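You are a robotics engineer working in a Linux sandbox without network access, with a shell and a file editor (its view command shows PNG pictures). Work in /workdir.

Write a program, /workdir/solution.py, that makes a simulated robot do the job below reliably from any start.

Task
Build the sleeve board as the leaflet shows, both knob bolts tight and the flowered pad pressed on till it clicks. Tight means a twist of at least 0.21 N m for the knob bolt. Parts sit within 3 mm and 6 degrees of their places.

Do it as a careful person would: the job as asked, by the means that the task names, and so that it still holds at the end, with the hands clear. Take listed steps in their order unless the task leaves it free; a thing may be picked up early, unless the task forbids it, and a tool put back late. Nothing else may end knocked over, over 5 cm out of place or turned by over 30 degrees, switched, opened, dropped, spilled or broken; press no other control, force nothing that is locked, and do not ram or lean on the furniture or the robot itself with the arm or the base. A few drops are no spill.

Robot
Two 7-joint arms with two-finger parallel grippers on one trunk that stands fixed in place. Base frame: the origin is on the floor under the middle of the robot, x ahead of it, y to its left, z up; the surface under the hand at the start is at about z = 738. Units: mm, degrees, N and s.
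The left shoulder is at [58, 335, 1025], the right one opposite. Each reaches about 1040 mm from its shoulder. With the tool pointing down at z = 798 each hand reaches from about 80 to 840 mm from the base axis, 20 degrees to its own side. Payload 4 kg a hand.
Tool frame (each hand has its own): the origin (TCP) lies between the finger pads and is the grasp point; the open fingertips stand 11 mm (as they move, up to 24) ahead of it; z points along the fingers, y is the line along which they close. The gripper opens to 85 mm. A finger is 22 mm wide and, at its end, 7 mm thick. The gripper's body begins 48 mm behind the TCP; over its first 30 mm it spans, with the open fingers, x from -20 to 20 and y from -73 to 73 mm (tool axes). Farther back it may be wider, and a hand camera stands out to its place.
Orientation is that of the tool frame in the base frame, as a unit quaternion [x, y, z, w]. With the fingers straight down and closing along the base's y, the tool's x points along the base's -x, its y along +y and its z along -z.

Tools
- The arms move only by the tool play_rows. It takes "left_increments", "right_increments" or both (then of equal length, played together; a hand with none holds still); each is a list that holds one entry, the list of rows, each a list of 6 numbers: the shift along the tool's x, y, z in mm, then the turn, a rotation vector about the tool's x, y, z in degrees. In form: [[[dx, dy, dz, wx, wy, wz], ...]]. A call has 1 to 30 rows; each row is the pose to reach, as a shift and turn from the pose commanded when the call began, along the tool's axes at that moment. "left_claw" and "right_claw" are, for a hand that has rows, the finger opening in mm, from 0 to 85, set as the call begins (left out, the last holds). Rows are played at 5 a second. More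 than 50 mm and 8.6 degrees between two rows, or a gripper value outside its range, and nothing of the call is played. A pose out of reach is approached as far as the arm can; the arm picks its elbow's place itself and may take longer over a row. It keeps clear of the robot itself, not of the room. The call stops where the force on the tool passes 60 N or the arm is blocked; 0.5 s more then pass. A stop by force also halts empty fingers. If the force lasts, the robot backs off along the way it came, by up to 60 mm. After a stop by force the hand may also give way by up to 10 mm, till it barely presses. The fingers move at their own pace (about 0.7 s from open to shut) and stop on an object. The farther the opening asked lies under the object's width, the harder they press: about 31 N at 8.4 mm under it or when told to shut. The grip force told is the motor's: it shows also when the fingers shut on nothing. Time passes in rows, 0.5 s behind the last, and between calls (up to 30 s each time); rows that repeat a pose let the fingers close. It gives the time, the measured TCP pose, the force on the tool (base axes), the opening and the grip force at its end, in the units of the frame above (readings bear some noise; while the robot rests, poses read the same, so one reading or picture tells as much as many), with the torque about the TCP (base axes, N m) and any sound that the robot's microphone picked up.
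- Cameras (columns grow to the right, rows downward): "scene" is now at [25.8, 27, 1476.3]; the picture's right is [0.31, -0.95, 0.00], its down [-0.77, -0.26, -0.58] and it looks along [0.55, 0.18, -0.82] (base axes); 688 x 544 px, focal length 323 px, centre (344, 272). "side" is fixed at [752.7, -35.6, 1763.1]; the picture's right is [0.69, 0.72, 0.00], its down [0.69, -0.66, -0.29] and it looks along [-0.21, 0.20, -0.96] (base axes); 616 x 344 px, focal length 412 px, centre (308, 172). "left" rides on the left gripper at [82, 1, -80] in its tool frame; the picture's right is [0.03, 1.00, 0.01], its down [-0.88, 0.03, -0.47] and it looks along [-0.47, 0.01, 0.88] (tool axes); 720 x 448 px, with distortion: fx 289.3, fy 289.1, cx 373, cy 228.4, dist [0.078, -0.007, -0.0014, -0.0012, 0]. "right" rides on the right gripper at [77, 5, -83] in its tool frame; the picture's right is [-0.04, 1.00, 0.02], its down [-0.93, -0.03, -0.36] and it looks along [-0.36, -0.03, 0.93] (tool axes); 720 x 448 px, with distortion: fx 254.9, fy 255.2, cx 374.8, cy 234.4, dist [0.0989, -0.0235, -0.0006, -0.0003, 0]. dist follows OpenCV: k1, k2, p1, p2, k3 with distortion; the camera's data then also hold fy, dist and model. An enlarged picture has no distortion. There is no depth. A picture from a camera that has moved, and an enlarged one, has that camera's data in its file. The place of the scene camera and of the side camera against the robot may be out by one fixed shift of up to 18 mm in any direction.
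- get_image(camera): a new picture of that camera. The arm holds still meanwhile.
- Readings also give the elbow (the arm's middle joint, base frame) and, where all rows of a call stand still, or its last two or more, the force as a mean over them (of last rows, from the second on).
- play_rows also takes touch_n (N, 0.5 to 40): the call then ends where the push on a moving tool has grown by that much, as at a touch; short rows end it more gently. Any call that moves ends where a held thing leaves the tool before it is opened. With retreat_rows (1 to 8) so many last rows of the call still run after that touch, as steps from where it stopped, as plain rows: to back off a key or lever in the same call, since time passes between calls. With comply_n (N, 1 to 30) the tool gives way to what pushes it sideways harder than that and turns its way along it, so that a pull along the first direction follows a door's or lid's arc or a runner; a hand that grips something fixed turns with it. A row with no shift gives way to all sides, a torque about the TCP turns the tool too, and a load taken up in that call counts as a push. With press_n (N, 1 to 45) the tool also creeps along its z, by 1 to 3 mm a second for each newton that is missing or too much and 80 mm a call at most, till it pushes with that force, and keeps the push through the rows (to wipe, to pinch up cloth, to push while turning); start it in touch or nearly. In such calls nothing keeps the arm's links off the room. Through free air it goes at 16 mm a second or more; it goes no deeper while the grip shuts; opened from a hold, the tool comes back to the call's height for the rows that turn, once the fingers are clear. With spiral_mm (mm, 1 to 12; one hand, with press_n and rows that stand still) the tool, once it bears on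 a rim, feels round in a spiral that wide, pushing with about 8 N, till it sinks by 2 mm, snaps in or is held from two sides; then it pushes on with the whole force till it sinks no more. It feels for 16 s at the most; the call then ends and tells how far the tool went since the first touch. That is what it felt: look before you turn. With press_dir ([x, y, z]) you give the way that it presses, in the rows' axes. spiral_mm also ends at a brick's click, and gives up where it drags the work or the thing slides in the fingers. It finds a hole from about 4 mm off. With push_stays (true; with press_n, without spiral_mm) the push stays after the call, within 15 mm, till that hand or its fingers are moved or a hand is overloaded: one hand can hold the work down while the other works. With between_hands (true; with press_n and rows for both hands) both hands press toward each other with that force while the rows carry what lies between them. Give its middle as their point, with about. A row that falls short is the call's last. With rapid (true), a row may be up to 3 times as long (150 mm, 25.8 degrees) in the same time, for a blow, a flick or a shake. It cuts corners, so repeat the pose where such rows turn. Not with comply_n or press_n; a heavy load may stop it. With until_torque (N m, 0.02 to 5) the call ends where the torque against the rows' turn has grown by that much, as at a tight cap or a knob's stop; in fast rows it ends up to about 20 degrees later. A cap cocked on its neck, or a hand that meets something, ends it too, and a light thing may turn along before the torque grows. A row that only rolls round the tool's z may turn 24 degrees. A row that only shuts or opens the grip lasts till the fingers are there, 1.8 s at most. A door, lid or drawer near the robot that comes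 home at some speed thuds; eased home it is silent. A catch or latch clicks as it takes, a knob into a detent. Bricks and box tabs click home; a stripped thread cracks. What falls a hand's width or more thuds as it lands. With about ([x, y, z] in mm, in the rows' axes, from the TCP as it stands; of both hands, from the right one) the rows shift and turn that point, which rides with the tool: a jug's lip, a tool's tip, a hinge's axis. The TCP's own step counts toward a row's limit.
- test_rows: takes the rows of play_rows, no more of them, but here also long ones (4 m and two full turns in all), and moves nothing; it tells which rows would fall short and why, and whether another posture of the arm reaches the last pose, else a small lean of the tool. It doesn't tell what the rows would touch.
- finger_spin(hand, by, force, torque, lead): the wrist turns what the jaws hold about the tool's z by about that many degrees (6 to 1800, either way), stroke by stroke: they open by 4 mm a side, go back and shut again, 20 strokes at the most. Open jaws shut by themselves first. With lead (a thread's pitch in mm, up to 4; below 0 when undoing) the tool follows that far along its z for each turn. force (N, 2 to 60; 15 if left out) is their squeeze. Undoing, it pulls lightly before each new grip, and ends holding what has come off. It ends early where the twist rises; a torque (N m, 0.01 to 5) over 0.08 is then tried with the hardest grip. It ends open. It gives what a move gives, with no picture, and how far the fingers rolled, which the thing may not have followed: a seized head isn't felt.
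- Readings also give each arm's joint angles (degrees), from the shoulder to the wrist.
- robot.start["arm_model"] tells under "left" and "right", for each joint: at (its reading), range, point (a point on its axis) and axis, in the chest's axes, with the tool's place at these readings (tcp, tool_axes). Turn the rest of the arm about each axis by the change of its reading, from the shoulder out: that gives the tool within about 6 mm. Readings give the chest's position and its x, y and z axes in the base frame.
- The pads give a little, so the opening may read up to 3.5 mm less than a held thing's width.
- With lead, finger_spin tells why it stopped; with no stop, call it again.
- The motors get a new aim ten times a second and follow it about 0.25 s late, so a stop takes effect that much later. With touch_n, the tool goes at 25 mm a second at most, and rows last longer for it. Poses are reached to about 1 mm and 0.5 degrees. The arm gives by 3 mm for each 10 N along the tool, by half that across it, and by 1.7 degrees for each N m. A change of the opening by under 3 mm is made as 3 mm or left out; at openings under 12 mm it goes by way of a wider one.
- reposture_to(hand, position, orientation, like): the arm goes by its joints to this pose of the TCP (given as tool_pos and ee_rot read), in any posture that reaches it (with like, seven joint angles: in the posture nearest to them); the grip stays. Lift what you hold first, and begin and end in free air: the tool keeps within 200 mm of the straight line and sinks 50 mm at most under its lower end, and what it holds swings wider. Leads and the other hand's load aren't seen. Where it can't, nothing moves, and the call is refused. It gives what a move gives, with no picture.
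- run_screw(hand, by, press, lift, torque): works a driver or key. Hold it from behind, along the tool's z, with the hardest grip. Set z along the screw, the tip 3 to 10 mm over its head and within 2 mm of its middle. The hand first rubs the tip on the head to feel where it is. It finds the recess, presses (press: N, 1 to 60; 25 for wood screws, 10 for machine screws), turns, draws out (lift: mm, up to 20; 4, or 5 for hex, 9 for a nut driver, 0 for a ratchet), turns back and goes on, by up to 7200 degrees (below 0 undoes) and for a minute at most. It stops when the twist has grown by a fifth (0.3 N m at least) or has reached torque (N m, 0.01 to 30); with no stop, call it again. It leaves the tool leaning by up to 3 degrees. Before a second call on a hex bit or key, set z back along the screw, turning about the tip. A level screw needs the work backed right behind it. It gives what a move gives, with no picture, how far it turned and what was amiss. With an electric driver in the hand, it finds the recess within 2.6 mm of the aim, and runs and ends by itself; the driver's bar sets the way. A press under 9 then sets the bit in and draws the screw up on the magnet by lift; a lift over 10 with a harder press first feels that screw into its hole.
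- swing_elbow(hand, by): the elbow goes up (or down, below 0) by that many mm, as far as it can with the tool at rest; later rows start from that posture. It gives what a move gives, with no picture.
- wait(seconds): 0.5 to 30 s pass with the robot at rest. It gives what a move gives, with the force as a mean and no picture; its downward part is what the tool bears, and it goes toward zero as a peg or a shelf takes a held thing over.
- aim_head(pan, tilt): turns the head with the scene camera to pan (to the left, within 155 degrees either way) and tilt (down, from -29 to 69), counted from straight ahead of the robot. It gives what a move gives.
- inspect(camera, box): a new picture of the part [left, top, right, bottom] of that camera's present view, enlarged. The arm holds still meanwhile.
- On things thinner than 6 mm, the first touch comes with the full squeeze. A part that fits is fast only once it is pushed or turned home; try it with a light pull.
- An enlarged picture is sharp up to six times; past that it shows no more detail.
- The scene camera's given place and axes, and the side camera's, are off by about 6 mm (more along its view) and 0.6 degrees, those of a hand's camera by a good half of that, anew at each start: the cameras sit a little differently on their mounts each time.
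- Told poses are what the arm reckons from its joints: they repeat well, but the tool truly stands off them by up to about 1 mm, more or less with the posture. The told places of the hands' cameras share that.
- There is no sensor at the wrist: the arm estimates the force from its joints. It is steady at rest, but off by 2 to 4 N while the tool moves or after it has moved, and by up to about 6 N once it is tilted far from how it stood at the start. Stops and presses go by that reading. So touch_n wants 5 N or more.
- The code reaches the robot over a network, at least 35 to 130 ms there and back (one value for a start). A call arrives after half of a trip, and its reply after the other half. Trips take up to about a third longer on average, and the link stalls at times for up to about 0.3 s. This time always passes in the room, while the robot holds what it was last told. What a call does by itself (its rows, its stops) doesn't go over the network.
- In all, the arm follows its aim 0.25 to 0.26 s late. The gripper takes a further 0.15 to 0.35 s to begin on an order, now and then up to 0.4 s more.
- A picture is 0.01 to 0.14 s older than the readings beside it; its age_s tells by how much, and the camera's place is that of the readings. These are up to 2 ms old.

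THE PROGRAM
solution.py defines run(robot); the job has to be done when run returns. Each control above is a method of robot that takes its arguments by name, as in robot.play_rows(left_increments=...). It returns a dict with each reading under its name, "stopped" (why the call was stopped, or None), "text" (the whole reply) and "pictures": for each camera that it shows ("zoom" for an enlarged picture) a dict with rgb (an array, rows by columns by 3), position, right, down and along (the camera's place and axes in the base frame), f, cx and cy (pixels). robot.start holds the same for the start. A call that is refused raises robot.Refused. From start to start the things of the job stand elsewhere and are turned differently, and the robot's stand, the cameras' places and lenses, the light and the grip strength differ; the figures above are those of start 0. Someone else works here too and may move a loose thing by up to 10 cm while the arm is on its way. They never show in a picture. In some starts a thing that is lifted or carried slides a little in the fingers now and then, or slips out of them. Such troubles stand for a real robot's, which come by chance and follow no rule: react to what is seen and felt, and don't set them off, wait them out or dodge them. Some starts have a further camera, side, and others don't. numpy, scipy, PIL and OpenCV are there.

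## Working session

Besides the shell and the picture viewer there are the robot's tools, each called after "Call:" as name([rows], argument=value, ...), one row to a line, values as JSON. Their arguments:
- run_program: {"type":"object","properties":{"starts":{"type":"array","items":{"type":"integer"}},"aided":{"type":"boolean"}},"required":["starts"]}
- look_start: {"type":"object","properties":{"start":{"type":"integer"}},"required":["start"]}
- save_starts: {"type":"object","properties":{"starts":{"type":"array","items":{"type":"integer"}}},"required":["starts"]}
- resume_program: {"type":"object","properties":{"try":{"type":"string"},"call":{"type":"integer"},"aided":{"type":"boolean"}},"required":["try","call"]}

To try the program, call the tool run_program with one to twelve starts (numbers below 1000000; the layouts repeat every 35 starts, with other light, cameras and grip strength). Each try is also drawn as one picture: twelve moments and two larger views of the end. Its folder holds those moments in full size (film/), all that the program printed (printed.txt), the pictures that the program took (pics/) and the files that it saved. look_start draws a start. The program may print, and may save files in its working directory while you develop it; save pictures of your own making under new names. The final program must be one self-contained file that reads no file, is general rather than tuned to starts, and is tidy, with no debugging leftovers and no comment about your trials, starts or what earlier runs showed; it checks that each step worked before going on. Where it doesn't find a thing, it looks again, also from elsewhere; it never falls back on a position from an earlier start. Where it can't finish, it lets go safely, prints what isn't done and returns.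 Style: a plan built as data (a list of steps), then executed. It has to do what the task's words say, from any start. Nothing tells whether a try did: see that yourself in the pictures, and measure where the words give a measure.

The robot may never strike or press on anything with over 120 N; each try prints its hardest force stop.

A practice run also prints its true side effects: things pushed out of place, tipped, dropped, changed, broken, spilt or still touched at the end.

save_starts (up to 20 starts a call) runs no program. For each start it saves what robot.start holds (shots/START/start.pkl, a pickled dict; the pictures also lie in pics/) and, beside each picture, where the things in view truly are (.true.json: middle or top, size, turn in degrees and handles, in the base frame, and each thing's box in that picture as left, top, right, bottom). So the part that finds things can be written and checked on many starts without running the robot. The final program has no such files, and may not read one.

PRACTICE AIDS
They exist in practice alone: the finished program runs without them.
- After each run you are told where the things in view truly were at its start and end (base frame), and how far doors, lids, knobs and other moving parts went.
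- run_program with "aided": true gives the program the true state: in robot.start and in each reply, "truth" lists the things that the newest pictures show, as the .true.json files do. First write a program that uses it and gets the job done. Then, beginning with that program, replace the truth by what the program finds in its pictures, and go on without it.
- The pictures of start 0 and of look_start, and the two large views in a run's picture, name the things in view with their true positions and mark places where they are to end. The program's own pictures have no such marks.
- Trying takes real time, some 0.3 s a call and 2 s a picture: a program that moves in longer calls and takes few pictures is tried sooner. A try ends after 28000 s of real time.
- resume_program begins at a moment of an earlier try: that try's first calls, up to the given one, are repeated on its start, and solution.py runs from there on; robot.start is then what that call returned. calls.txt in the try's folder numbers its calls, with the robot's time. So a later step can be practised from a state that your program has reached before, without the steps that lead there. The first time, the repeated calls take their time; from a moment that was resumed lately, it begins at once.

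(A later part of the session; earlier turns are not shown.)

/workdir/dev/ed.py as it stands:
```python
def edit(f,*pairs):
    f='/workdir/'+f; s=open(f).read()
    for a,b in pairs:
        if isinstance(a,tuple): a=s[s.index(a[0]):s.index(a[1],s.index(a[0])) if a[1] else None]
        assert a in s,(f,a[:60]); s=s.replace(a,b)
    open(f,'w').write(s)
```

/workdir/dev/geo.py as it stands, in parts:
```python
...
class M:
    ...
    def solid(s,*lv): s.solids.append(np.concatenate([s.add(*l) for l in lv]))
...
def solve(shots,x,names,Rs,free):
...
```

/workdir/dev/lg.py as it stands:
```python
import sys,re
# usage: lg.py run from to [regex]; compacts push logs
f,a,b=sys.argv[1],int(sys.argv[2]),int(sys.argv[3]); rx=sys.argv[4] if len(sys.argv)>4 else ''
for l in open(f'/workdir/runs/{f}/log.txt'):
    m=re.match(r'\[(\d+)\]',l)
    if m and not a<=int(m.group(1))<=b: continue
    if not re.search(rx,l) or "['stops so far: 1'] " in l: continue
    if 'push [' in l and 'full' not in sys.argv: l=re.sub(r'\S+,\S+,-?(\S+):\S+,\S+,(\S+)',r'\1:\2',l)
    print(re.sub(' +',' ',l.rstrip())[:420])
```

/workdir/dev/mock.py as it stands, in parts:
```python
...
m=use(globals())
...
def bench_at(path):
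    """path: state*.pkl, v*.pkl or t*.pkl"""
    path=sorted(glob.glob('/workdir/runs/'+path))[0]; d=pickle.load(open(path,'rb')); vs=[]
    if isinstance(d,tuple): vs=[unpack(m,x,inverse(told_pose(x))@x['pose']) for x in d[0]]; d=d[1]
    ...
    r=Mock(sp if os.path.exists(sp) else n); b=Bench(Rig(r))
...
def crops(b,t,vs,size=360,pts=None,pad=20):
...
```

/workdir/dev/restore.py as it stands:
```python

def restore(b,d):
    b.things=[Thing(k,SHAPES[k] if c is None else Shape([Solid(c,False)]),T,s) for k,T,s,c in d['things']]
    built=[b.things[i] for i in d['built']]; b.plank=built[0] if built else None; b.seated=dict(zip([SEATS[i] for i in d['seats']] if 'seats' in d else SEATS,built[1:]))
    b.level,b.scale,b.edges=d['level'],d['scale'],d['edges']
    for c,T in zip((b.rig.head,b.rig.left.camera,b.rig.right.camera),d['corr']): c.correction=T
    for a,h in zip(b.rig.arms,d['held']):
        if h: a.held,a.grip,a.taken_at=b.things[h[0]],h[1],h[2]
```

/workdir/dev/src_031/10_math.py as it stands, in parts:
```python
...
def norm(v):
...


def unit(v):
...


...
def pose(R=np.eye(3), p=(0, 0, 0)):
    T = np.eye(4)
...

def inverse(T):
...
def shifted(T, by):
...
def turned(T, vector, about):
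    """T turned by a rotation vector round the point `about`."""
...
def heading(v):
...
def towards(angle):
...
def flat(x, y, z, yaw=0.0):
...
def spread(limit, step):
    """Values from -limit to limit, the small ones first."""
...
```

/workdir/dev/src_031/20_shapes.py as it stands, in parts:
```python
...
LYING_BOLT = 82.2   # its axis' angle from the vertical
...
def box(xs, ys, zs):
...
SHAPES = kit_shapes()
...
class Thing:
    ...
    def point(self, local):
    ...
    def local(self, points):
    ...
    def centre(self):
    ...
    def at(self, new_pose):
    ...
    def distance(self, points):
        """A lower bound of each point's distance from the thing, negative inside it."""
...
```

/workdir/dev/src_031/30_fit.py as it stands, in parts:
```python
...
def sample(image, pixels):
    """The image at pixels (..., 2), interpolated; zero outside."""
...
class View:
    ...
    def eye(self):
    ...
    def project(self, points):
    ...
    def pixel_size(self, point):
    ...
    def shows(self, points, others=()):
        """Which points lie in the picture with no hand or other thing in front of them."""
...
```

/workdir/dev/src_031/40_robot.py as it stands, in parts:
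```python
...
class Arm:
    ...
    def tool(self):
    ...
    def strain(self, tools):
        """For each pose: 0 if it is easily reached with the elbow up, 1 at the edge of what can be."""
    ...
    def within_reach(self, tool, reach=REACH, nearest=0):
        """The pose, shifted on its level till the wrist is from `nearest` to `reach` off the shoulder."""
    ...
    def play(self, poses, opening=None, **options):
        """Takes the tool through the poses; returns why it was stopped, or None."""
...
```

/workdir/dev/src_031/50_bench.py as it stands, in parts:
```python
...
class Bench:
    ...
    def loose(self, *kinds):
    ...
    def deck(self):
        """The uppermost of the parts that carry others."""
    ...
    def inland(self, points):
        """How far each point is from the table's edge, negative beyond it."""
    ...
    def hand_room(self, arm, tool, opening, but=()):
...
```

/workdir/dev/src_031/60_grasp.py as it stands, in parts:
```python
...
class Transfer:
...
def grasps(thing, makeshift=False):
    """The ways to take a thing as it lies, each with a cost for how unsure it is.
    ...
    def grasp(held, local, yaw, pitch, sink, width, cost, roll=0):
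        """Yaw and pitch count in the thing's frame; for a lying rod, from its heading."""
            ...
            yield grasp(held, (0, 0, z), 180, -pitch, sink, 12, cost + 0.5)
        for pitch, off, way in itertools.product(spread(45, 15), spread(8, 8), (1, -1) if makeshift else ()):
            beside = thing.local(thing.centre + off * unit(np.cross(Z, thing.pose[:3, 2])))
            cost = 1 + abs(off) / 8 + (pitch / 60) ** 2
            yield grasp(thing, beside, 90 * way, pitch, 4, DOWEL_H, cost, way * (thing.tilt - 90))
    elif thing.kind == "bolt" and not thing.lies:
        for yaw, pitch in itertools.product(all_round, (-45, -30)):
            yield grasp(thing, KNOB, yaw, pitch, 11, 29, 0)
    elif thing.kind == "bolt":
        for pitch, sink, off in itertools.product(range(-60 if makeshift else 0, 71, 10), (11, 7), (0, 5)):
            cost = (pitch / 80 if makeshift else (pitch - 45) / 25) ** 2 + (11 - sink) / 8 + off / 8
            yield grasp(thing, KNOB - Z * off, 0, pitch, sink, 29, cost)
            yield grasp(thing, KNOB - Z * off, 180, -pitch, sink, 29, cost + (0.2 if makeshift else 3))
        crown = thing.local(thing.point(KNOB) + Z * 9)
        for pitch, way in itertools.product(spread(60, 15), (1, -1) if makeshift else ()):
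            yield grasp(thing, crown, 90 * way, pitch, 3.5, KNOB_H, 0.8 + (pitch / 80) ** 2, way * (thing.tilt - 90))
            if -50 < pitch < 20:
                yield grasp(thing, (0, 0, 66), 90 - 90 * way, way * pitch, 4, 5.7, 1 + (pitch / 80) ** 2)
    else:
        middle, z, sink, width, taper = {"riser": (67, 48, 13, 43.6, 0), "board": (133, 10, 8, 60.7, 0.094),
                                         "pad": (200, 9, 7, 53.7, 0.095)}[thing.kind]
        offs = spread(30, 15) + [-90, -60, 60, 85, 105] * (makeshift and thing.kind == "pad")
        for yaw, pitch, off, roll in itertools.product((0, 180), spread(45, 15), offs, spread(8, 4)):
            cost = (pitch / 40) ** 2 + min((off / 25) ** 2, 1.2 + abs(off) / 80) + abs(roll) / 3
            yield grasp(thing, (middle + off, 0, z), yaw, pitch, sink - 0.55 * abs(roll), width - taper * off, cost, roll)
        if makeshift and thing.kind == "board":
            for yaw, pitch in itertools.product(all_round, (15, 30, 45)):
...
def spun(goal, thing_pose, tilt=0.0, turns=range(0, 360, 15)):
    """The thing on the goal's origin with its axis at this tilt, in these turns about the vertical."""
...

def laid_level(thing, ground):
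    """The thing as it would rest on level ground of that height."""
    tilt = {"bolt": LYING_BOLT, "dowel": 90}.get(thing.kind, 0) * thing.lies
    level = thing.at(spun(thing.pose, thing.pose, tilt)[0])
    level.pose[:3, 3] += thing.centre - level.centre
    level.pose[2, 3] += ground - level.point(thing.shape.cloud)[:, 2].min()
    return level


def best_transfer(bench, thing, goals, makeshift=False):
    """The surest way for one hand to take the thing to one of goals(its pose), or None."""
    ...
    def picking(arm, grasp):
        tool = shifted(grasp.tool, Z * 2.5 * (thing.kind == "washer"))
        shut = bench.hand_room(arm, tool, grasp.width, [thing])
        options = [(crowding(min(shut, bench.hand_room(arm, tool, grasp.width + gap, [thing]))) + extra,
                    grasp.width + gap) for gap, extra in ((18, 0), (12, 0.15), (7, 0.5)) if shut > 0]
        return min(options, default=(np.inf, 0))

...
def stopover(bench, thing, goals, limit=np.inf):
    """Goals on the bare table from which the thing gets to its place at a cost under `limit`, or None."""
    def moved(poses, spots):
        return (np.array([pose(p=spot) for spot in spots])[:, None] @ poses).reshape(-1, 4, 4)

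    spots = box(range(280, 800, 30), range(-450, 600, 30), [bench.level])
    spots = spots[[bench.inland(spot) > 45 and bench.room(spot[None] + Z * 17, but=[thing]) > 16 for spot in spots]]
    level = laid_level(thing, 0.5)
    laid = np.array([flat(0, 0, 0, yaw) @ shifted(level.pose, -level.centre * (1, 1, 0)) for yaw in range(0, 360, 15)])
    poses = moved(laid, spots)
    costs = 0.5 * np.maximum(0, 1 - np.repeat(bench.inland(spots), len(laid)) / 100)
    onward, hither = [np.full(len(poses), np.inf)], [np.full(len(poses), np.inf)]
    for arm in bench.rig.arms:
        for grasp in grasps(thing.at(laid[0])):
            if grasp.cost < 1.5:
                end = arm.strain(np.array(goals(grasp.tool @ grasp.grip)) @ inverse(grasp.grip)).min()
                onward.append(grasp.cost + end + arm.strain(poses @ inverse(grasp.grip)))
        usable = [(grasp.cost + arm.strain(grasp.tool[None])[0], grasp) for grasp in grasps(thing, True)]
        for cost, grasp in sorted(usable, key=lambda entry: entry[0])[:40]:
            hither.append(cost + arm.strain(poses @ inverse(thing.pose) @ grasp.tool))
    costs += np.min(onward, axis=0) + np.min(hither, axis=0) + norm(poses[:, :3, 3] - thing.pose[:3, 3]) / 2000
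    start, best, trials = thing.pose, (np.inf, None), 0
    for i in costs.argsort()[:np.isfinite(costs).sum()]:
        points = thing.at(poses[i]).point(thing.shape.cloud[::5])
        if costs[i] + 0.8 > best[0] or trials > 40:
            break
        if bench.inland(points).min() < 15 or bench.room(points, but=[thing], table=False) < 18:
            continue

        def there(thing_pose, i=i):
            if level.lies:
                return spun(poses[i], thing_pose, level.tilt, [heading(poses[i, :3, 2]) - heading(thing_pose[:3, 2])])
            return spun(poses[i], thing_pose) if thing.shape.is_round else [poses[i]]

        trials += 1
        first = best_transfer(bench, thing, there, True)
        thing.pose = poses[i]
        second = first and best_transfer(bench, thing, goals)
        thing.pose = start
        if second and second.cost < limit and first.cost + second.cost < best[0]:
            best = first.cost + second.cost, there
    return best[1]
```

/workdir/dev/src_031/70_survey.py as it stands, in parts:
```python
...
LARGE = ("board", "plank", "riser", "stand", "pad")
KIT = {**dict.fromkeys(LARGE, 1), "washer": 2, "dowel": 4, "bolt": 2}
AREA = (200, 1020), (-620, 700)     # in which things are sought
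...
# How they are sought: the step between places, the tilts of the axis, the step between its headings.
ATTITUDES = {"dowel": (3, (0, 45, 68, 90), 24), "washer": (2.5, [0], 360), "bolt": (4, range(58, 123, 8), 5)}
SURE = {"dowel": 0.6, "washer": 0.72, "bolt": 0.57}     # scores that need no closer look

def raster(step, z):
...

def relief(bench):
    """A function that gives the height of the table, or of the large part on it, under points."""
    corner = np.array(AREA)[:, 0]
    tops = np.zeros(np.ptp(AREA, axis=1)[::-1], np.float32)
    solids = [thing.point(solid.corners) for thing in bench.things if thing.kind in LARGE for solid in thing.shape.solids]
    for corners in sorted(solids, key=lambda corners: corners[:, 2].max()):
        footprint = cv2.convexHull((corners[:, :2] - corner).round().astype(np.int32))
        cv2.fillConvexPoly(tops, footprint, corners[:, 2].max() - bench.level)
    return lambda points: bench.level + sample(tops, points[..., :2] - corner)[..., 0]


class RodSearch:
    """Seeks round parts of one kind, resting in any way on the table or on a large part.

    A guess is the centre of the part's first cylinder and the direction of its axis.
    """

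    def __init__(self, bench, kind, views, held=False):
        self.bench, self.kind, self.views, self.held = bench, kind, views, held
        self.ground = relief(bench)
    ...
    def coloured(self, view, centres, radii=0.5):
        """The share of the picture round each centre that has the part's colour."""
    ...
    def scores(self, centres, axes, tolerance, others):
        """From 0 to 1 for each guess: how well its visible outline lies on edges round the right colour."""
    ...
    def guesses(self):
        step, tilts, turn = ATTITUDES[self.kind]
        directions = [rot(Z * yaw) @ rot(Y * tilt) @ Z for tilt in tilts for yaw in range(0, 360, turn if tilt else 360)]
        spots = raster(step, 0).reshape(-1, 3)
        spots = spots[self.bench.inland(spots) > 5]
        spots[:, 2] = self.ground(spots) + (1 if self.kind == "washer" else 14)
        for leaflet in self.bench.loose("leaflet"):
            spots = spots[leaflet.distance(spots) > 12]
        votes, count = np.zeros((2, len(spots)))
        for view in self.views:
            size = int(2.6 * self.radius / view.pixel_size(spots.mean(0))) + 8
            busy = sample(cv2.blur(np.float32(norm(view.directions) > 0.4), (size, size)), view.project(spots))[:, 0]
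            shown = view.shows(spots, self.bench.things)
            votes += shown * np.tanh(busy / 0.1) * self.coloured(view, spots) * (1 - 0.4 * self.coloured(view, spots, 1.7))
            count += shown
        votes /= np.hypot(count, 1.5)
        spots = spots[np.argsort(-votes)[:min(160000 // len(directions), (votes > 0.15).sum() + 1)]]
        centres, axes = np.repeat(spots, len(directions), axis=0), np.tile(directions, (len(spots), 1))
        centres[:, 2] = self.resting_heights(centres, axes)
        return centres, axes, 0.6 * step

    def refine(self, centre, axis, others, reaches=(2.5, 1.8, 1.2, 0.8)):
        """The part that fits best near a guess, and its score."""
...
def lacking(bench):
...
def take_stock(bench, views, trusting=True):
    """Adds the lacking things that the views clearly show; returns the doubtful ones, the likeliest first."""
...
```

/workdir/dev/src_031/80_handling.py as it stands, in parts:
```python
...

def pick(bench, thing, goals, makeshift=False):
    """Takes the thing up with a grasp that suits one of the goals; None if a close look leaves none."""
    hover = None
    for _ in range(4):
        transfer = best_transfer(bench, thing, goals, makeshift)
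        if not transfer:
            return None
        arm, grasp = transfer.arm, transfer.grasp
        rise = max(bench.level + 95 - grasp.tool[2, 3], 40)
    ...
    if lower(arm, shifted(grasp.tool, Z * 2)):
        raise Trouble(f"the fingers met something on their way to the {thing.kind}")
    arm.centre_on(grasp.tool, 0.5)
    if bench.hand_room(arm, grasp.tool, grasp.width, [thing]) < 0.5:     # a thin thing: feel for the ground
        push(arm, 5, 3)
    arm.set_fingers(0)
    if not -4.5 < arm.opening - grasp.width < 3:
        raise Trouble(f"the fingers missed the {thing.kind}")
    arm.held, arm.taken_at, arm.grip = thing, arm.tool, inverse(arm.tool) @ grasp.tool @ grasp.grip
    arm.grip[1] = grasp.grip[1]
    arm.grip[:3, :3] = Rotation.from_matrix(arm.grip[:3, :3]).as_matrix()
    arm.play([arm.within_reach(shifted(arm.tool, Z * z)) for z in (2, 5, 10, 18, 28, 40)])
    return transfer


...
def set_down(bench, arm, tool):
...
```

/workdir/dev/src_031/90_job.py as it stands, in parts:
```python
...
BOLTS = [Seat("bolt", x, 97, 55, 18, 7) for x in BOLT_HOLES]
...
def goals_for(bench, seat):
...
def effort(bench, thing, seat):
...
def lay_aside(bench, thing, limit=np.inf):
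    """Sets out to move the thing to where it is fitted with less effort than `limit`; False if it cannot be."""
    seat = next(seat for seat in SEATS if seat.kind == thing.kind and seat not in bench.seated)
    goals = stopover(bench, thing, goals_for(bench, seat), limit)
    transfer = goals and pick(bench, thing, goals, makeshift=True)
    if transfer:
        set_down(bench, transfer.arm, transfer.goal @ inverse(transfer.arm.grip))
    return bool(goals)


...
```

```bash
cd /workdir && cat > dev/around.py <<'E'
from mock import *
rows=[]
for a in sys.argv[1:]:
    p,c=a.split('@'); c=np.array(c.split(','),float)
    b,vs,d=bench_at(p); ims=[]
    for v in (vs+vs)[:3]:
        q=v.project(c[:3]); k=420/(2*c[3]/v.pixel_size(c[:3]))
        ims.append(cv2.warpAffine(np.ascontiguousarray(v.rgb[...,::-1]),np.c_[np.eye(2)*k,210-k*q],(420,420)))
    rows.append(np.hstack(ims))
cv2.imwrite('/tmp/o.png',np.vstack(rows))
E
dev/py dev/around.py '031_start188/stock0598*@445,-28,753,130' '031_start191/stock0657*@420,50,753,330'; dev/py dev/lg.py 031_start191 600 710 | cut -c1-160 | head -30
```

```text
[600] measure_seated bolt[372.6 322.5 796.2] y-4.5 t1.2 m0.87 0.87 0.87 0.88
[600] seated True [ 2.38 -0.24 6.59]
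[600] STEP 11 put the second knob bolt in cpu 125
[606] locate bolt[414.3 -38.3 742.9] y5.8 t82.2 m0.82 0.89 0.55 0.88
[613] picked bolt right cost 0.9 lean 8 open 15.2 of 14.9 F 37.6 {'makeshift': True}
[625] locate bolt[550.4 30.7 742.7] y108.3 t82.1 m0.54 0.64 0.51 0.47
[632] picked bolt left cost 0.1 lean 50 open 21.2 of 27.1 F 1.8
[633] ! play_rows ['stopped in row 1 (left hand): the held thing left the tool; the commanded pose is now the measured one']
[633] TROUBLE the bolt slipped out of the fingers | bring travel play 0.0 29.2
[633] RECOVER
[657] rod 0.39 bolt[859.9 685.4 748.2] y-86.5 t87.8
[657] rod 0.33 bolt[537.7 128.6 745.1] y-112.2 t89.4
[657] stock stand[ 461.7 -127.1 753.1] y-83.5 t0.1 pad[306.9 20.5 742.3] y-86.1 t0.1 | lacking ['bolt'] 2
[663] locate bolt[880.1 682.4 742.9] y-87.5 t82.9 m0.28 0.14 0.43 0.24
[667] locate bolt[543.2 127.3 752.3] y-119.5 t99.0 m0.21 0.27 0.15
[681] stock | lacking ['bolt'] 0
[694] rod 0.44 bolt[554.6 108.8 743.6] y-149.1 t86.0
[694] rod 0.39 bolt[217. 192.7 749.1] y95.6 t90.5
[694] rod 0.36 bolt[331.7 -11. 757.8] y-89.9 t81.3
[694] stock | lacking ['bolt'] 3
[700] locate bolt[566.7 98.3 749.5] y-169.9 t97.6 m0.39 0.25 0.53
[702] measure_seated washer[380.7 267.9 822.7] y6.3 t0.0 m0.93 0.91 1.00
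[702] seated True [ 0.53 -0.04 -0.12]
[702] STEP 11 put the second knob bolt in cpu 187
[706] locate bolt[561. 97.9 746.1] y-168.0 t91.9 m0.32 0.50 0.24 0.29
[706] TROUBLE the bolt is not where it was seen | bring fetch lay_aside pick examine 60.0 85.0
[706] RECOVER
```

View /tmp/o.png

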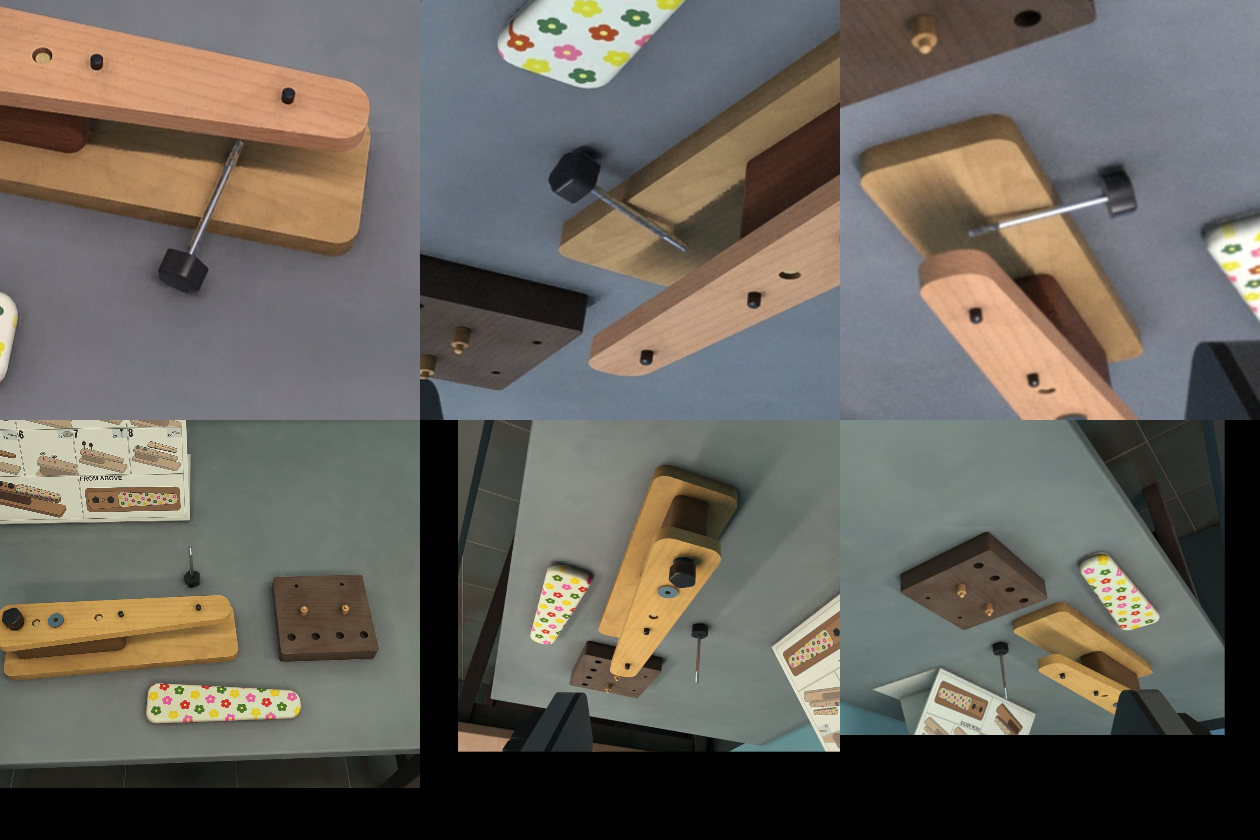

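```bash
cd /workdir && cat > /tmp/q.py <<'E'
from mock import *
b,vs,d=bench_at('031_start191/stock0657*')
m.KIT['bolt']=1
take_stock(b,vs)
print([(t.kind,t.centre.round()) for t in b.things if t.kind in('leaflet','stand','pad')])
# knob from the crop pixels
c=np.array([420,50,753.]); rays=[]
for v,px in zip(vs,((192,158),(280,211),(160,228))):
    q=v.project(c); k=420/(2*330/v.pixel_size(c)); p=(np.array(px)-210)/k+q
    rays.append((v.eye,unit(v.pose[:3,:3]@np.r_[(p-v.middle)/v.f,1])))
A=sum(np.eye(3)-np.outer(r,r) for e,r in rays); K=np.linalg.solve(A,sum((np.eye(3)-np.outer(r,r))@e for e,r in rays)); print(K,b.level,b.inland(K))
rs=RodSearch(b,'bolt',vs)
print('ground',rs.ground(K[None]))
for v in vs: print(v.shows(K[None],b.things),rs.coloured(v,K[None]),rs.coloured(v,K[None],1.7),sample(v.colour,v.project(K[None]))-v.table_colour)
cs,ax,tol=rs.guesses(); print(len(cs),norm(cs-K).min())
i=np.where(norm(cs-K)<6)[0]; s=rs.scores(cs[i],ax[i],tol,b.things); j=i[s.argmax()]; print(s.max(),cs[j],ax[j])
t,s=rs.refine(cs[j],ax[j],b.things); print(t.centre,s,[ (o.kind,round(o.distance(t.point(t.shape.cloud)).min())) for o in b.things])
E
dev/py /tmp/q.py
```

```text
[('leaflet', array([744., 319., 881.])), ('stand', array([ 462., -127.,  753.])), ('pad', array([307.,  20., 742.]))]
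[523.15  90.49 740.13] 733.7003534632124 292.152518807732
ground [733.7]
[ True] [1.] [0.] [[-0.86 -0.   -0.03]]
[ True] [1.] [0.] [[-1.08 -0.01 -0.03]]
[ True] [1.] [0.] [[-1.07  0.01 -0.05]]
159408 6.120994293280256/workdir/src/70_survey.py:217: RuntimeWarning: Mean of empty slice.
  agreement = view.agreement(points, self.tangents @ frames, tolerance / view.pixel_size(centres.mean(0)))
numpy/_core/_methods.py:136: RuntimeWarning: invalid value encountered in divide
  ret = um.true_divide(
Traceback (most recent call last):
  File "/tmp/q.py", line 16, in <module>
    i=np.where(norm(cs-K)<6)[0]; s=rs.scores(cs[i],ax[i],tol,b.things); j=i[s.argmax()]; print(s.max(),cs[j],ax[j])
                                                                            ~~~~~~~~^^
ValueError: attempt to get argmax of an empty sequence
```

```bash
cd /workdir && sed -i 's/^i=np.where(norm(cs-K)<6)/i=np.where(norm(cs-K)<16)/' /tmp/q.py && cat >> /tmp/q.py <<'E'
print(np.unique(cs[i][:,:2],axis=0).tolist())
for yaw in range(-10,30,5):
    a=-towards(yaw)*np.sin(np.radians(82))+Z*np.cos(np.radians(82))
    C=K*(1,1,0)+box(spread(10,2),spread(10,2),[b.level+14]); A_=np.tile(a,(len(C),1))
    s=rs.scores(C,A_,tol,b.things); print(yaw,s.max().round(2),C[s.argmax()].round())
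t=Thing('bolt',SHAPES['bolt'],t.pose,b.scale)
cv2.imwrite('/tmp/o.png',crops(b,t,vs,420,pts=K+box((-30,110),(-30,50),[0])))
E
dev/py /tmp/q.py | tail -12
```

```text
159408 6.120994293280256
0.30751370028903374 [520  92 746] [-0.42 -0.91  0.  ]
[537.69 128.62 745.12] 0.3301853145810757 [('plank', 45), ('dowel', 206), ('dowel', 152), ('riser', 126), ('dowel', 210), ('dowel', 156), ('board', 80), ('washer', 232), ('washer', 195), ('bolt', 215), ('leaflet', 89), ('stand', 123), ('pad', 175)]
[[512, 84], [512, 88], [512, 92], [512, 96], [512, 100], [516, 80], [516, 84], [516, 88], [516, 92], [516, 96], [516, 100], [520, 76], [520, 80], [520, 84], [520, 88], [520, 92], [520, 96], [520, 100], [520, 104], [524, 76], [524, 80], [524, 84], [524, 88], [524, 92], [524, 96], [524, 100], [524, 104], [528, 80], [528, 84], [528, 88], [528, 92], [528, 96], [528, 100], [528, 104], [532, 80], [532, 84], [532, 88], [532, 92], [532, 96], [532, 100], [536, 84], [536, 88], [536, 92]]
-10 0.11 [519.  90. 748.]
-5 0.14 [517.  96. 748.]
0 0.18 [517.  96. 748.]
5 0.23 [519.  90. 748.]
10 0.27 [519.  88. 748.]
15 0.23 [519.  88. 748.]
20 0.17 [519.  82. 748.]
25 0.12 [519.  88. 748.]
```

View /tmp/o.png

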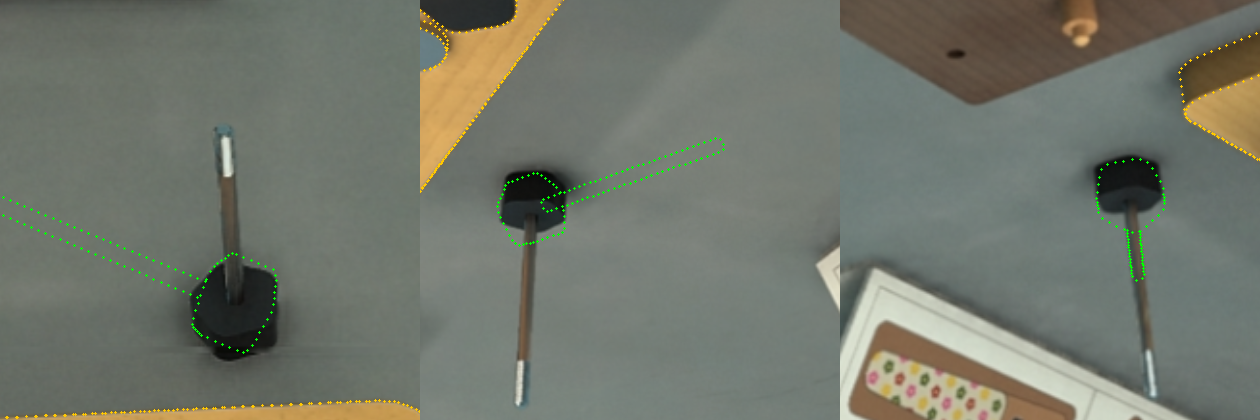

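```bash
cd /workdir && dev/py dev/st.py 031_start191 0.55 f0625; sed -n 626,634p runs/031_start191/calls.txt | cut -c1-200; sed -n 1,14p src/20_shapes.py; sed -n 135,210p src/20_shapes.py; sed -n '/^class Arm/,$p' src/40_robot.py
```

```text
626 868.8 s play_rows
627 870.7 s play_rows
628 871.5 s play_rows
629 872.3 s play_rows
630 873.0 s play_rows
631 874.7 s play_rows
632 876.5 s play_rows
633 877.1 s play_rows
634 878.3 s play_rows
# ---------------------------------------------------------------- the kit
# Nominal sizes. The whole kit shares one scale, which is measured on the plank. The long parts
# have their origin under the first bolt hole and x along their length, so that in the finished
# board their frames differ only in height.

BOLT_HOLES, DOWEL_HOLES, STUDS = (0, 60), (30, 125), (160, 280)
PLANK_H, RISER_H, BOARD_H, PAD_H, WASHER_H, DOWEL_H = 18, 60, 16, 18, 3, 40
SHAFT_L, KNOB_H, KNOB_R, STUD_H = 90, 16, 15, 8
KNOB = (0, 0, SHAFT_L + KNOB_H / 2)
LYING_BOLT = 82.2   # its axis' angle from the vertical
PAD_ENDS = (89.6, 330.4)
WASHER_POSTS = ((-35, 0, 42), (35, 0, 42))


@dataclass(eq=False)
class Thing:
    kind: str
    shape: Shape
    pose: np.ndarray
    scale: float = 1.0

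    def point(self, local):
        return apply(self.pose, np.asarray(local, float) * self.scale)

    def local(self, points):
        return apply(inverse(self.pose), points) / self.scale

    @property
    def centre(self):
        return self.point(self.shape.centre)

    @property
    def tilt(self):
        return angle_between(self.pose[:3, 2], Z)

    @property
    def lies(self):
        return bool(self.tilt > 15)

    def at(self, new_pose):
        return Thing(self.kind, self.shape, new_pose, self.scale)

    def distance(self, points):
        """A lower bound of each point's distance from the thing, negative inside it."""
        local = self.local(points)
        gap = norm(np.maximum(np.maximum(self.shape.low - local, local - self.shape.high), 0))
        near = gap < 20
        if near.any():
            exact = np.min([solid.heights(local[near]).max(1) for solid in self.shape.solids], axis=0)
            gap[near] = np.where(gap[near] > 0, np.maximum(exact, gap[near]), exact)
        return gap * self.scale

    def hides(self, eye, points, skin):
        eye, points = self.local(eye), self.local(points)
        return np.any([solid.hides(eye, points, skin) for solid in self.shape.solids], axis=0)


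def fingertip(opening):
    """How far the fingertips stand ahead of the tool's origin; they swing on links."""
    return 11 + 0.94 * (np.sqrt(57.15 ** 2 - (opening / 2 - 4.9) ** 2) - 43.04)


def hand_boxes(opening, camera):
    """The gripper and the wrist as (x, y, z) ranges in the tool frame; the camera comes last."""
    tip, half = fingertip(opening), opening / 2
    boxes = []
    for side in (-1, 1):
        boxes += [((-11, 11), (side * half, side * (half + 7.5)), (tip - 19, tip)),
                  ((-12, 12), (side * half, side * (half + 18)), (tip - 40, tip - 19)),
                  ((-19, 19), (side * half, side * (half * 0.6 + 46)), (-50, tip - 40))]
    boxes += [((-22, 22), (-73, 73), (-82, -50)), ((-42, 42), (-46, 46), (-140, -70)),
              ((-60, -35), (-22, 22), (-110, -62)), ((-46, 85), (-48, 48), (-175, -135)),
              ((-46, 46), (-46, 46), (-350, -175)),
              ((35, camera[0] + 28), (camera[1] - 18, camera[1] + 18), (camera[2] - 40, camera[2] + 8))]
    return np.sort(np.array(boxes, float), axis=2)


@functools.lru_cache(maxsize=None)
def hand_points(opening, camera):
    """Points on the hand's surface, and the room that each needs beyond what the fingertips do."""
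    points, margins = [], []
    for ranges in hand_boxes(opening, camera):
        spacing = 3 if ranges[2, 1] > 10 else 6 if ranges[2, 1] > -10 else 12 if ranges[2, 1] > -130 else 25
        grid = box(*(np.linspace(low, high, int((high - low) / spacing) + 2) for low, high in ranges))
        points.append(grid[np.isclose(grid[..., None], ranges).any((1, 2))])
        margins.append(np.full(len(points[-1]), (spacing - 3) / 3))
    return np.vstack(points), np.concatenate(margins)
class Arm:
    WRIST = 309.6                                # from the wrist's centre to the tool's origin
    UPPER, FORE, REACH = 421.0, 314.5, 728.0
    JOINT_GIVE = np.array([0.5] * 4 + [2.0] * 3) * 1e-6    # radians for each N mm
    TOOL_GIVE = np.diag([0.15, 0.15, 0.3])       # mm for each N, in the tool's axes
    NEUTRAL = np.array([0.0, 25, 0, 90, 0, 65, 0])

    def __init__(self, rig, name):
        self.rig, self.name = rig, name
        self.side = 1 if name == "left" else -1
        model = rig.robot.start["arm_model"][name]
        chest = np.array(rig.state["chest position"])
        self.zero, self.limits = np.array(model["at"]), np.array(model["range"])
        self.points, self.axes = model["point"] + chest, unit(model["axis"])
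        self.zero_tool = pose(Rotation.from_matrix(np.transpose(model["tool_axes"])).as_matrix(), model["tcp"] + chest)
        self.shoulder = np.r_[self.points[0, :2], self.points[1, 2]]
        self.camera = Camera(rig, name, self)
        self.held = None
        self.grip = self.taken_at = None         # the held thing in the tool frame; the tool as it took it
        gaze = -57 * self.side
        self.watch = pose(downward(gaze + 180, swing(-Z, 0.65 * towards(gaze) - Z)), (280, 560 * self.side, 1080))
        self.watch_joints = self.follow(between(self.forward(self.NEUTRAL)[0], self.watch, 40, 8), self.NEUTRAL)

    def read(self, what):
        return np.array(self.rig.state[f"{self.name}_{what}"], float)

    @property
    def tool(self):
        return pose(Rotation.from_quat(self.read("ee_rot")).as_matrix(), self.read("tool_pos"))

    @property
    def joints(self):
        return self.read("joint angles")

    @property
    def force(self):
        return self.read("ft_force")

    @property
    def opening(self):
        return float(np.clip(self.read("opening"), 0, 85))

    def outside(self, opening):
        return hand_points(round(opening), tuple(self.camera.seat[:3, 3].round()))

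    def body(self, with_camera=True):
        """The hand and the arm's links, as far as they may stand in a camera's way."""
        boxes = hand_boxes(self.opening, self.camera.seat[:3, 3])[:None if with_camera else -1]
        joints = [-self.WRIST * Z, *apply(inverse(self.tool), [self.read("elbow"), self.shoulder])]
        ball = 62 * unit(box(*[(-1, 0, 1)] * 3))
        links = [np.vstack([a + ball, b + ball]) for a, b in zip(joints, joints[1:])]
        return Thing("hand", Shape([Solid(corners) for corners in [box(*ranges) for ranges in boxes] + links]), self.tool)

    def forward(self, joints):
        """The tool's pose and the Jacobian at these joint angles."""
        R, p, points, axes = np.eye(3), np.zeros(3), [], []
        for point, axis, angle in zip(self.points, self.axes, joints - self.zero):
            points.append(R @ point + p)
            axes.append(R @ axis)
            R = R @ rot(axis * angle)
            p = points[-1] - R @ point
        tool = pose(R, p) @ self.zero_tool
        return tool, np.c_[np.cross(axes, tool[:3, 3] - points), axes].T

    def follow(self, poses, joints):
        """The joint angles with which the arm would end a way, or None if it cannot go it."""
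        joints = joints.copy()
        weight = np.array([1, 1, 1, 300, 300, 300])
        for goal in poses:
            before = joints.copy()
            for _ in range(8):
                tool, jacobian = self.forward(joints)
                miss = np.r_[goal[:3, 3] - tool[:3, 3], np.radians(rotvec(goal @ inverse(tool)))] * weight
                if norm(miss) < 1:
                    break
                jacobian *= weight[:, None]
                joints += np.degrees(jacobian.T @ np.linalg.solve(jacobian @ jacobian.T + 100 * np.eye(6), miss))
            room = np.minimum(joints - self.limits[:, 0], self.limits[:, 1] - joints)
            room_before = np.minimum(before - self.limits[:, 0], self.limits[:, 1] - before)
            if norm(miss) >= 1 or np.any((room < 5) & (room < room_before - 0.1)) or np.abs(joints - before).max() > 35:
                return None
        return joints

    def to_wrist(self, tools):
        return tools[..., :3, 3] - self.WRIST * tools[..., :3, 2] - self.shoulder

    def strain(self, tools):
        """For each pose: 0 if it is easily reached with the elbow up, 1 at the edge of what can be."""
        span, line = norm(self.to_wrist(tools)), unit(self.to_wrist(tools))
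        bend = np.arccos(np.clip((span ** 2 + self.FORE ** 2 - self.UPPER ** 2) / (2 * span * self.FORE), -1, 1))
        forearm = line * np.cos(bend)[:, None] - unit(Z - line * line[:, 2:]) * np.sin(bend)[:, None]
        kink = np.degrees(np.arccos(np.clip((forearm * tools[:, :3, 2]).sum(1), -1, 1)))
        twist = np.abs(wrap(heading(tools[:, :3, 1].T) + 90 - heading(line.T)))
        before_chest = (290 - span * line[:, 0]) / 130 * (line[:, 1] * self.side < 0)
        strains = np.array([(span - 660) / (self.REACH - 660), (350 - span) / 70, (kink - 92) / 18,
                            (twist - 110) / 50, before_chest])
        return np.where(strains.max(0) > 1, np.inf, (np.maximum(strains, 0) ** 2).sum(0))

    def within_reach(self, tool, reach=REACH, nearest=0):
        """The pose, shifted on its level till the wrist is from `nearest` to `reach` off the shoulder."""
        line = self.to_wrist(tool)
        low, high = np.sqrt(np.maximum(np.square([nearest, reach]) - line[2] ** 2, 0))
        return shifted(tool, (np.clip(norm(line[:2]), low, high) - norm(line[:2])) * unit(line * (1, 1, 0)))

    def give(self):
        """How far the tool yields to a force on it: a matrix of mm for each N."""
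        tool, jacobian = self.forward(self.joints)
        return (jacobian[:3] * self.JOINT_GIVE) @ jacobian[:3].T + tool[:3, :3] @ self.TOOL_GIVE @ tool[:3, :3].T

    def play(self, poses, opening=None, **options):
        """Takes the tool through the poses; returns why it was stopped, or None."""
        if opening is not None:
            options[f"{self.name}_claw"] = float(np.clip(opening, 0, 85))
        for first in range(0, len(poses), 21):
            goals = poses[first:first + 21]
            steps = [inverse(self.tool) @ goal for goal in goals]
            rows = [[float(v) for v in (*step[:3, 3], *rotvec(step))] for step in steps]
            stopped = self.rig.call("play_rows", **{f"{self.name}_increments": [rows]}, **options)["stopped"]
            if self.held:
                self.held.pose = self.tool @ self.grip
                if "left the tool" in (stopped or "") or self.opening < 1:
                    lost, self.held = self.held, None
                    raise Trouble(f"the {lost.kind} slipped out of the fingers")
            if stopped:
                return stopped
            if len(goals) > 5 and apart(self.tool, goals[-1]) > 20:
                raise Trouble(f"the {self.name} arm could not follow its way")
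        return None

    def line_to(self, goal, stride=15.0, **options):
        return self.play(between(self.tool, goal, stride, stride / 4), **options)

    def shift(self, by, stride=15.0, **options):
        return self.line_to(shifted(self.tool, by), stride, **options)

    def rise(self, height, stride=10.0):
        way = between(self.tool, shifted(self.tool, Z * height), stride, 8)
        self.play([self.within_reach(T) for T in way])

    def back_off(self, height):
        """Rises till the load is off and the tool has truly come up by this much."""
        goal = self.tool[2, 3] + height
        for _ in range(6):
            if self.tool[2, 3] < goal:
                self.rise(1.2)

    def centre_on(self, goal, within=0.3, point=(0, 0, 0), tries=7):
        """Trims the place of a point of the tool; the joints move in small steps, so it takes some tries."""
        for attempt in range(tries):
            miss = apply(goal, point) - apply(self.tool, point)
            if norm(miss * (1, 1, 0.5)) < within * (1 + attempt / tries):
                break
            self.shift(0.7 * miss)

    def set_fingers(self, opening):
        self.play([self.tool], opening)

    def reposture(self, goal, like):
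        self.rig.call("reposture_to", hand=self.name, position=goal[:3, 3].tolist(), like=like.tolist(),
                      orientation=Rotation.from_matrix(goal[:3, :3]).as_quat().tolist())
        if self.held:
            self.held.pose = self.tool @ self.grip


def between(start, goal, stride, turn, long_way=False):
    """Poses from `start` (left out) to `goal`, on a straight line."""
    (yaw, lean), (goal_yaw, goal_lean) = yaw_and_lean(start), yaw_and_lean(goal)
    sweep = wrap(goal_yaw - yaw)
    sweep -= 360 * np.sign(sweep) * long_way
    way = goal[:3, 3] - start[:3, 3]
    count = int(max(norm(way) / stride, (abs(sweep) + norm(goal_lean - lean)) / turn)) + 1
    return [pose(downward(yaw + sweep * t, lean + (goal_lean - lean) * t), start[:3, 3] + way * t)
            for t in np.arange(1, count + 1) / count]


class Rig:
    """The robot with its latest readings."""

    def __init__(self, robot):
        self.robot, self.state, self.sounds = robot, robot.start, []
        self.left, self.right = self.arms = Arm(self, "left"), Arm(self, "right")
        self.head = Camera(self, "scene")
        self.gazes = itertools.cycle(((4, 55), (16, 51), (-9, 58)))

    def call(self, control, **arguments):
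        try:
            reply = getattr(self.robot, control)(**arguments)
        except self.robot.Refused as refusal:
            raise Trouble(f"{control} was refused: {refusal}") from refusal
        if "left_tool_pos" in reply:
            self.state = reply
        if reply.get("heard"):
            self.sounds.append(str(reply["heard"]))
        return reply

    def other(self, arm):
        return self.right if arm is self.left else self.left

    def nearest(self, point):
        return min(self.arms, key=lambda arm: norm(point - arm.shoulder))

    def face_table(self):
        """Turns the head to the table, a little differently each time."""
        pan, tilt = next(self.gazes)
        self.call("aim_head", pan=pan, tilt=tilt)
        self.head.read_seat()
```

View /tmp/o.png

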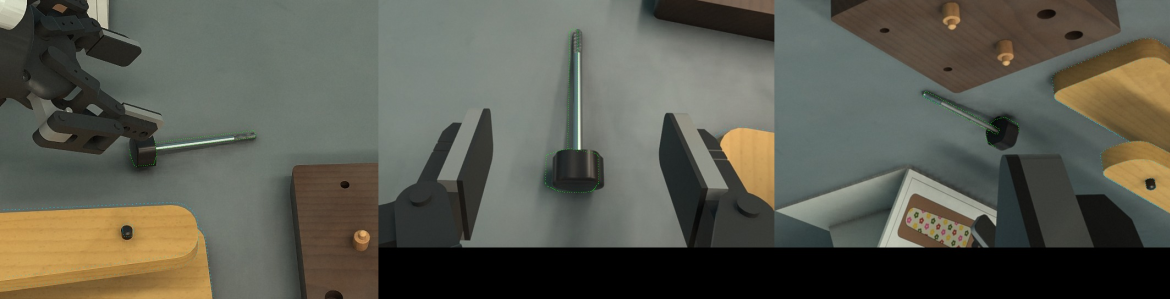

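```bash
cd /workdir && cat > /tmp/e.py <<'E'
from ed import edit
edit('src/70_survey.py',
('''ATTITUDES = {"dowel": (3, (0, 45, 68, 90), 24), "washer": (2.5, [0], 360), "bolt": (4, range(58, 123, 8), 5)}''',
'''ATTITUDES = {"dowel": (3, (0, 45, 68, 90), 24), "washer": (2.5, [0], 360),
             "bolt": (4, (40, *range(58, 123, 8), 135, 150, 165, 178), 5)}'''),
(('def relief(bench)','class RodSearch'),'''def relief(bench):
    """A function that gives the height of the table, or of the large part on it, under points."""
    def ground(points):
        upper, lower = (sample(layer, points[..., :2] - corner)[..., 0] for layer in layers)
        return bench.level + np.where(points[..., 2] > overhead, upper, lower)

    corner, overhead = np.array(AREA)[:, 0], bench.level + 65
    layers = np.zeros((2, *np.ptp(AREA, axis=1)[::-1]), np.float32)     # with and without what is overhead
    solids = [thing.point(solid.corners) for thing in bench.things if thing.kind in LARGE for solid in thing.shape.solids]
    for corners in sorted(solids, key=lambda corners: corners[:, 2].max()):
        footprint = cv2.convexHull((corners[:, :2] - corner).round().astype(np.int32))
        for layer in layers[:1] if corners[:, 2].min() > overhead else layers:
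            cv2.fillConvexPoly(layer, footprint, corners[:, 2].max() - bench.level)
    return ground


'''),
('''        spots = raster(step, 0).reshape(-1, 3)
        spots = spots[self.bench.inland(spots) > 5]
''','''        spots = raster(step, self.bench.level).reshape(-1, 3)
        spots = spots[self.bench.inland(spots) > 5]
        spots = np.vstack([spots, spots[self.ground(spots + Z * 200) > self.ground(spots)] + Z * 200])
'''),
('min(160000 // len(directions)','min(220000 // len(directions)'))
edit('src/60_grasp.py',
('''    elif thing.kind == "bolt":
        for pitch, sink, off in itertools.product(range(-60 if makeshift else 0, 71, 10), (11, 7), (0, 5)):
''','''    elif thing.kind == "bolt" and thing.tilt > 140:     # on its knob; if upright, it may be laid down to any side
        for yaw, pitch in itertools.product(all_round if thing.tilt > 172 else [0], (35, 45, 55, 65)):
            held = thing.at(turned(thing.pose, Z * yaw, thing.point(Z * 25)))
            yield grasp(held, Z * 25, 0, pitch, 8, 5.7, ((pitch - 45) / 30) ** 2)
    elif thing.kind == "bolt":
        pitches = range(70, round(thing.tilt) - 146 if makeshift else -1, -10)     # the hand stays off the shaft
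        for pitch, sink, off in itertools.product(pitches, (11, 7), (0, 5)):
'''),
('''            if -50 < pitch < 20:
                yield grasp(thing, (0, 0, 66), 90 - 90 * way, way * pitch, 4, 5.7, 1 + (pitch / 80) ** 2)
''','''            for z in (66, 40, 15) if -50 < pitch < 20 and abs(thing.tilt - 90) < 40 else ():
                cost = 1 + (pitch / 80) ** 2 + (66 - z) / 40
                yield grasp(thing, Z * z, 90 - 90 * way, way * pitch, 2.4 + z / 40, 5.7, cost)
'''),
(('def laid_level','    level.pose[:3, 3] +='),'''def laid_level(thing, ground, most_turn=180):
    """The thing as it would rest on level ground of that height, or as near to that as a turn brings it."""
    tilt = max({"bolt": LYING_BOLT, "dowel": 90}.get(thing.kind, 0) * thing.lies, thing.tilt - most_turn)
    level = thing.at(spun(thing.pose, thing.pose, tilt, [0])[0])
'''),
('shut = bench.hand_room(arm, tool, grasp.width, [thing])','shut = min(bench.hand_room(arm, shifted(tool, Z * z), grasp.width, [thing]) for z in (0, 30, 60))'),
(('    def moved(poses, spots)','    spots = box(range(280'),'''    def laid(thing_pose, most_turn=65):
        """The thing set down on the origin, heading along x."""
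        level = laid_level(thing.at(thing_pose), 0.5, most_turn)
        return flat(0, 0, 0, -heading(level.pose[:3, 2 * level.lies])) @ shifted(level.pose, -level.centre * (1, 1, 0))

'''),
(('    level = laid_level(thing, 0.5)\n','    onward, hither ='),'''    turns = np.array([flat(0, 0, 0, yaw) for yaw in range(0, 360, 15)])
    places = (np.array([pose(p=spot) for spot in spots])[:, None] @ turns).reshape(-1, 4, 4)
    poses = places @ laid(thing.pose, 180)
    costs = 0.5 * np.maximum(0, 1 - np.repeat(bench.inland(spots), len(turns)) / 100)
'''),
('grasps(thing.at(laid[0]))','grasps(thing.at(poses[0]))'),
('arm.strain(poses @ inverse(thing.pose) @ grasp.tool))','arm.strain(places @ (laid(grasp.tool @ grasp.grip) @ inverse(grasp.grip))))'),
(('            if level.lies:\n                return spun','\n        trials += 1'),'''            goal = places[i] @ laid(thing_pose)
            return spun(goal, thing_pose) if thing.shape.is_round and not thing.lies else [goal]
'''))
edit('src/80_handling.py',
('def pick(bench','''def from_under(deck, arm):
    """The level move that draws the held thing out from under the deck, as far as it lies there."""
    side = np.sign(deck.local(arm.tool[:3, 3])[1])
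    x, y, z = deck.local(arm.held.point(arm.held.shape.cloud)).T
    under = (z < -5) & (x > deck.shape.low[0]) & (x < deck.shape.high[0] + 5) & (np.abs(y) < 48)
    return deck.pose[:3, 1] * side * np.max(deck.shape.high[1] - side * y[under], initial=0)


def pick(bench'''),
('''    arm.held, arm.taken_at, arm.grip = thing, arm.tool, inverse(arm.tool) @ grasp.tool @ grasp.grip
''','''    arm.held, arm.grip = thing, inverse(arm.tool) @ grasp.tool @ grasp.grip
'''),
('''    arm.play([arm.within_reach(shifted(arm.tool, Z * z)) for z in (2, 5, 10, 18, 28, 40)])
''','''    aside = from_under(bench.deck, arm)
    arm.taken_at = shifted(arm.tool, aside)
    moves = [Z * 2, Z * 5, *np.linspace(Z * 10, Z * 18 + aside, int(norm(aside) / 8) + 2), Z * 28 + aside, Z * 40 + aside]
    arm.play([arm.within_reach(shifted(arm.tool, move)) for move in moves])
'''))
edit('src/90_job.py',
('''        set_down(bench, transfer.arm, transfer.goal @ inverse(transfer.arm.grip))
''','''        set_down(bench, transfer.arm, transfer.goal @ inverse(transfer.arm.grip))
        thing.pose = laid_level(thing, bench.level).pose
'''))
E
dev/py /tmp/e.py; cat > /tmp/q.py <<'E'
from mock import *
import time
for p in ('031_start188/stock0598*','031_start191/stock0657*'):
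    b,vs,d=bench_at(p); t0=time.time()
    it=m.RodSearch.__iter__
    def g(s):
        for t,x in it(s): print('  rod %.2f'%x,t.centre.round(),round(t.tilt)); yield t,x
    m.RodSearch.__iter__=g
    dd=take_stock(b,vs); m.RodSearch.__iter__=it; print(lacking(b),time.time()-t0)
    if dd and not b.loose('bolt'): b.things.append(dd[0])
    t=b.loose('bolt')[0]; t0=time.time()
    print('effort',effort(b,t,BOLTS[1]))
    goals=stopover(b,t,goals_for(b,BOLTS[1])); tr=best_transfer(b,t,goals,True)
    print(tr.arm.name,tr.cost,tr.grasp.width,tr.grasp.tool[:3,3],tr.grasp.tool[:3,2],'->',(tr.goal@inverse(tr.grasp.grip))[:3,2:].T,t.at(tr.goal).tilt,time.time()-t0)
E
dev/py /tmp/q.py
```

```text
  rod 0.80 [444. -28. 753.] 98
[] 7.744044780731201
effort 1.2306024632174248
right 0.30384107402774735 27.895958547196308 [401.65 -11.65 761.47] [ 0.16 -0.06 -0.98] -> [[   0.03   -0.1    -0.99]
 [ 590.69 -129.89  762.71]] 82.20000000000005 2.1892333030700684
  rod 0.86 [522.  89. 782.] 179
[] 7.888797760009766
effort inf
left 0.20801301941574812 5.317475464169759 [517.5   81.14 825.89] [ 0.37  0.6  -0.71] -> [[  0.    -0.34  -0.94]
 [520.    65.65 793.01]] 114.36781598196292 0.5550346374511719
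```

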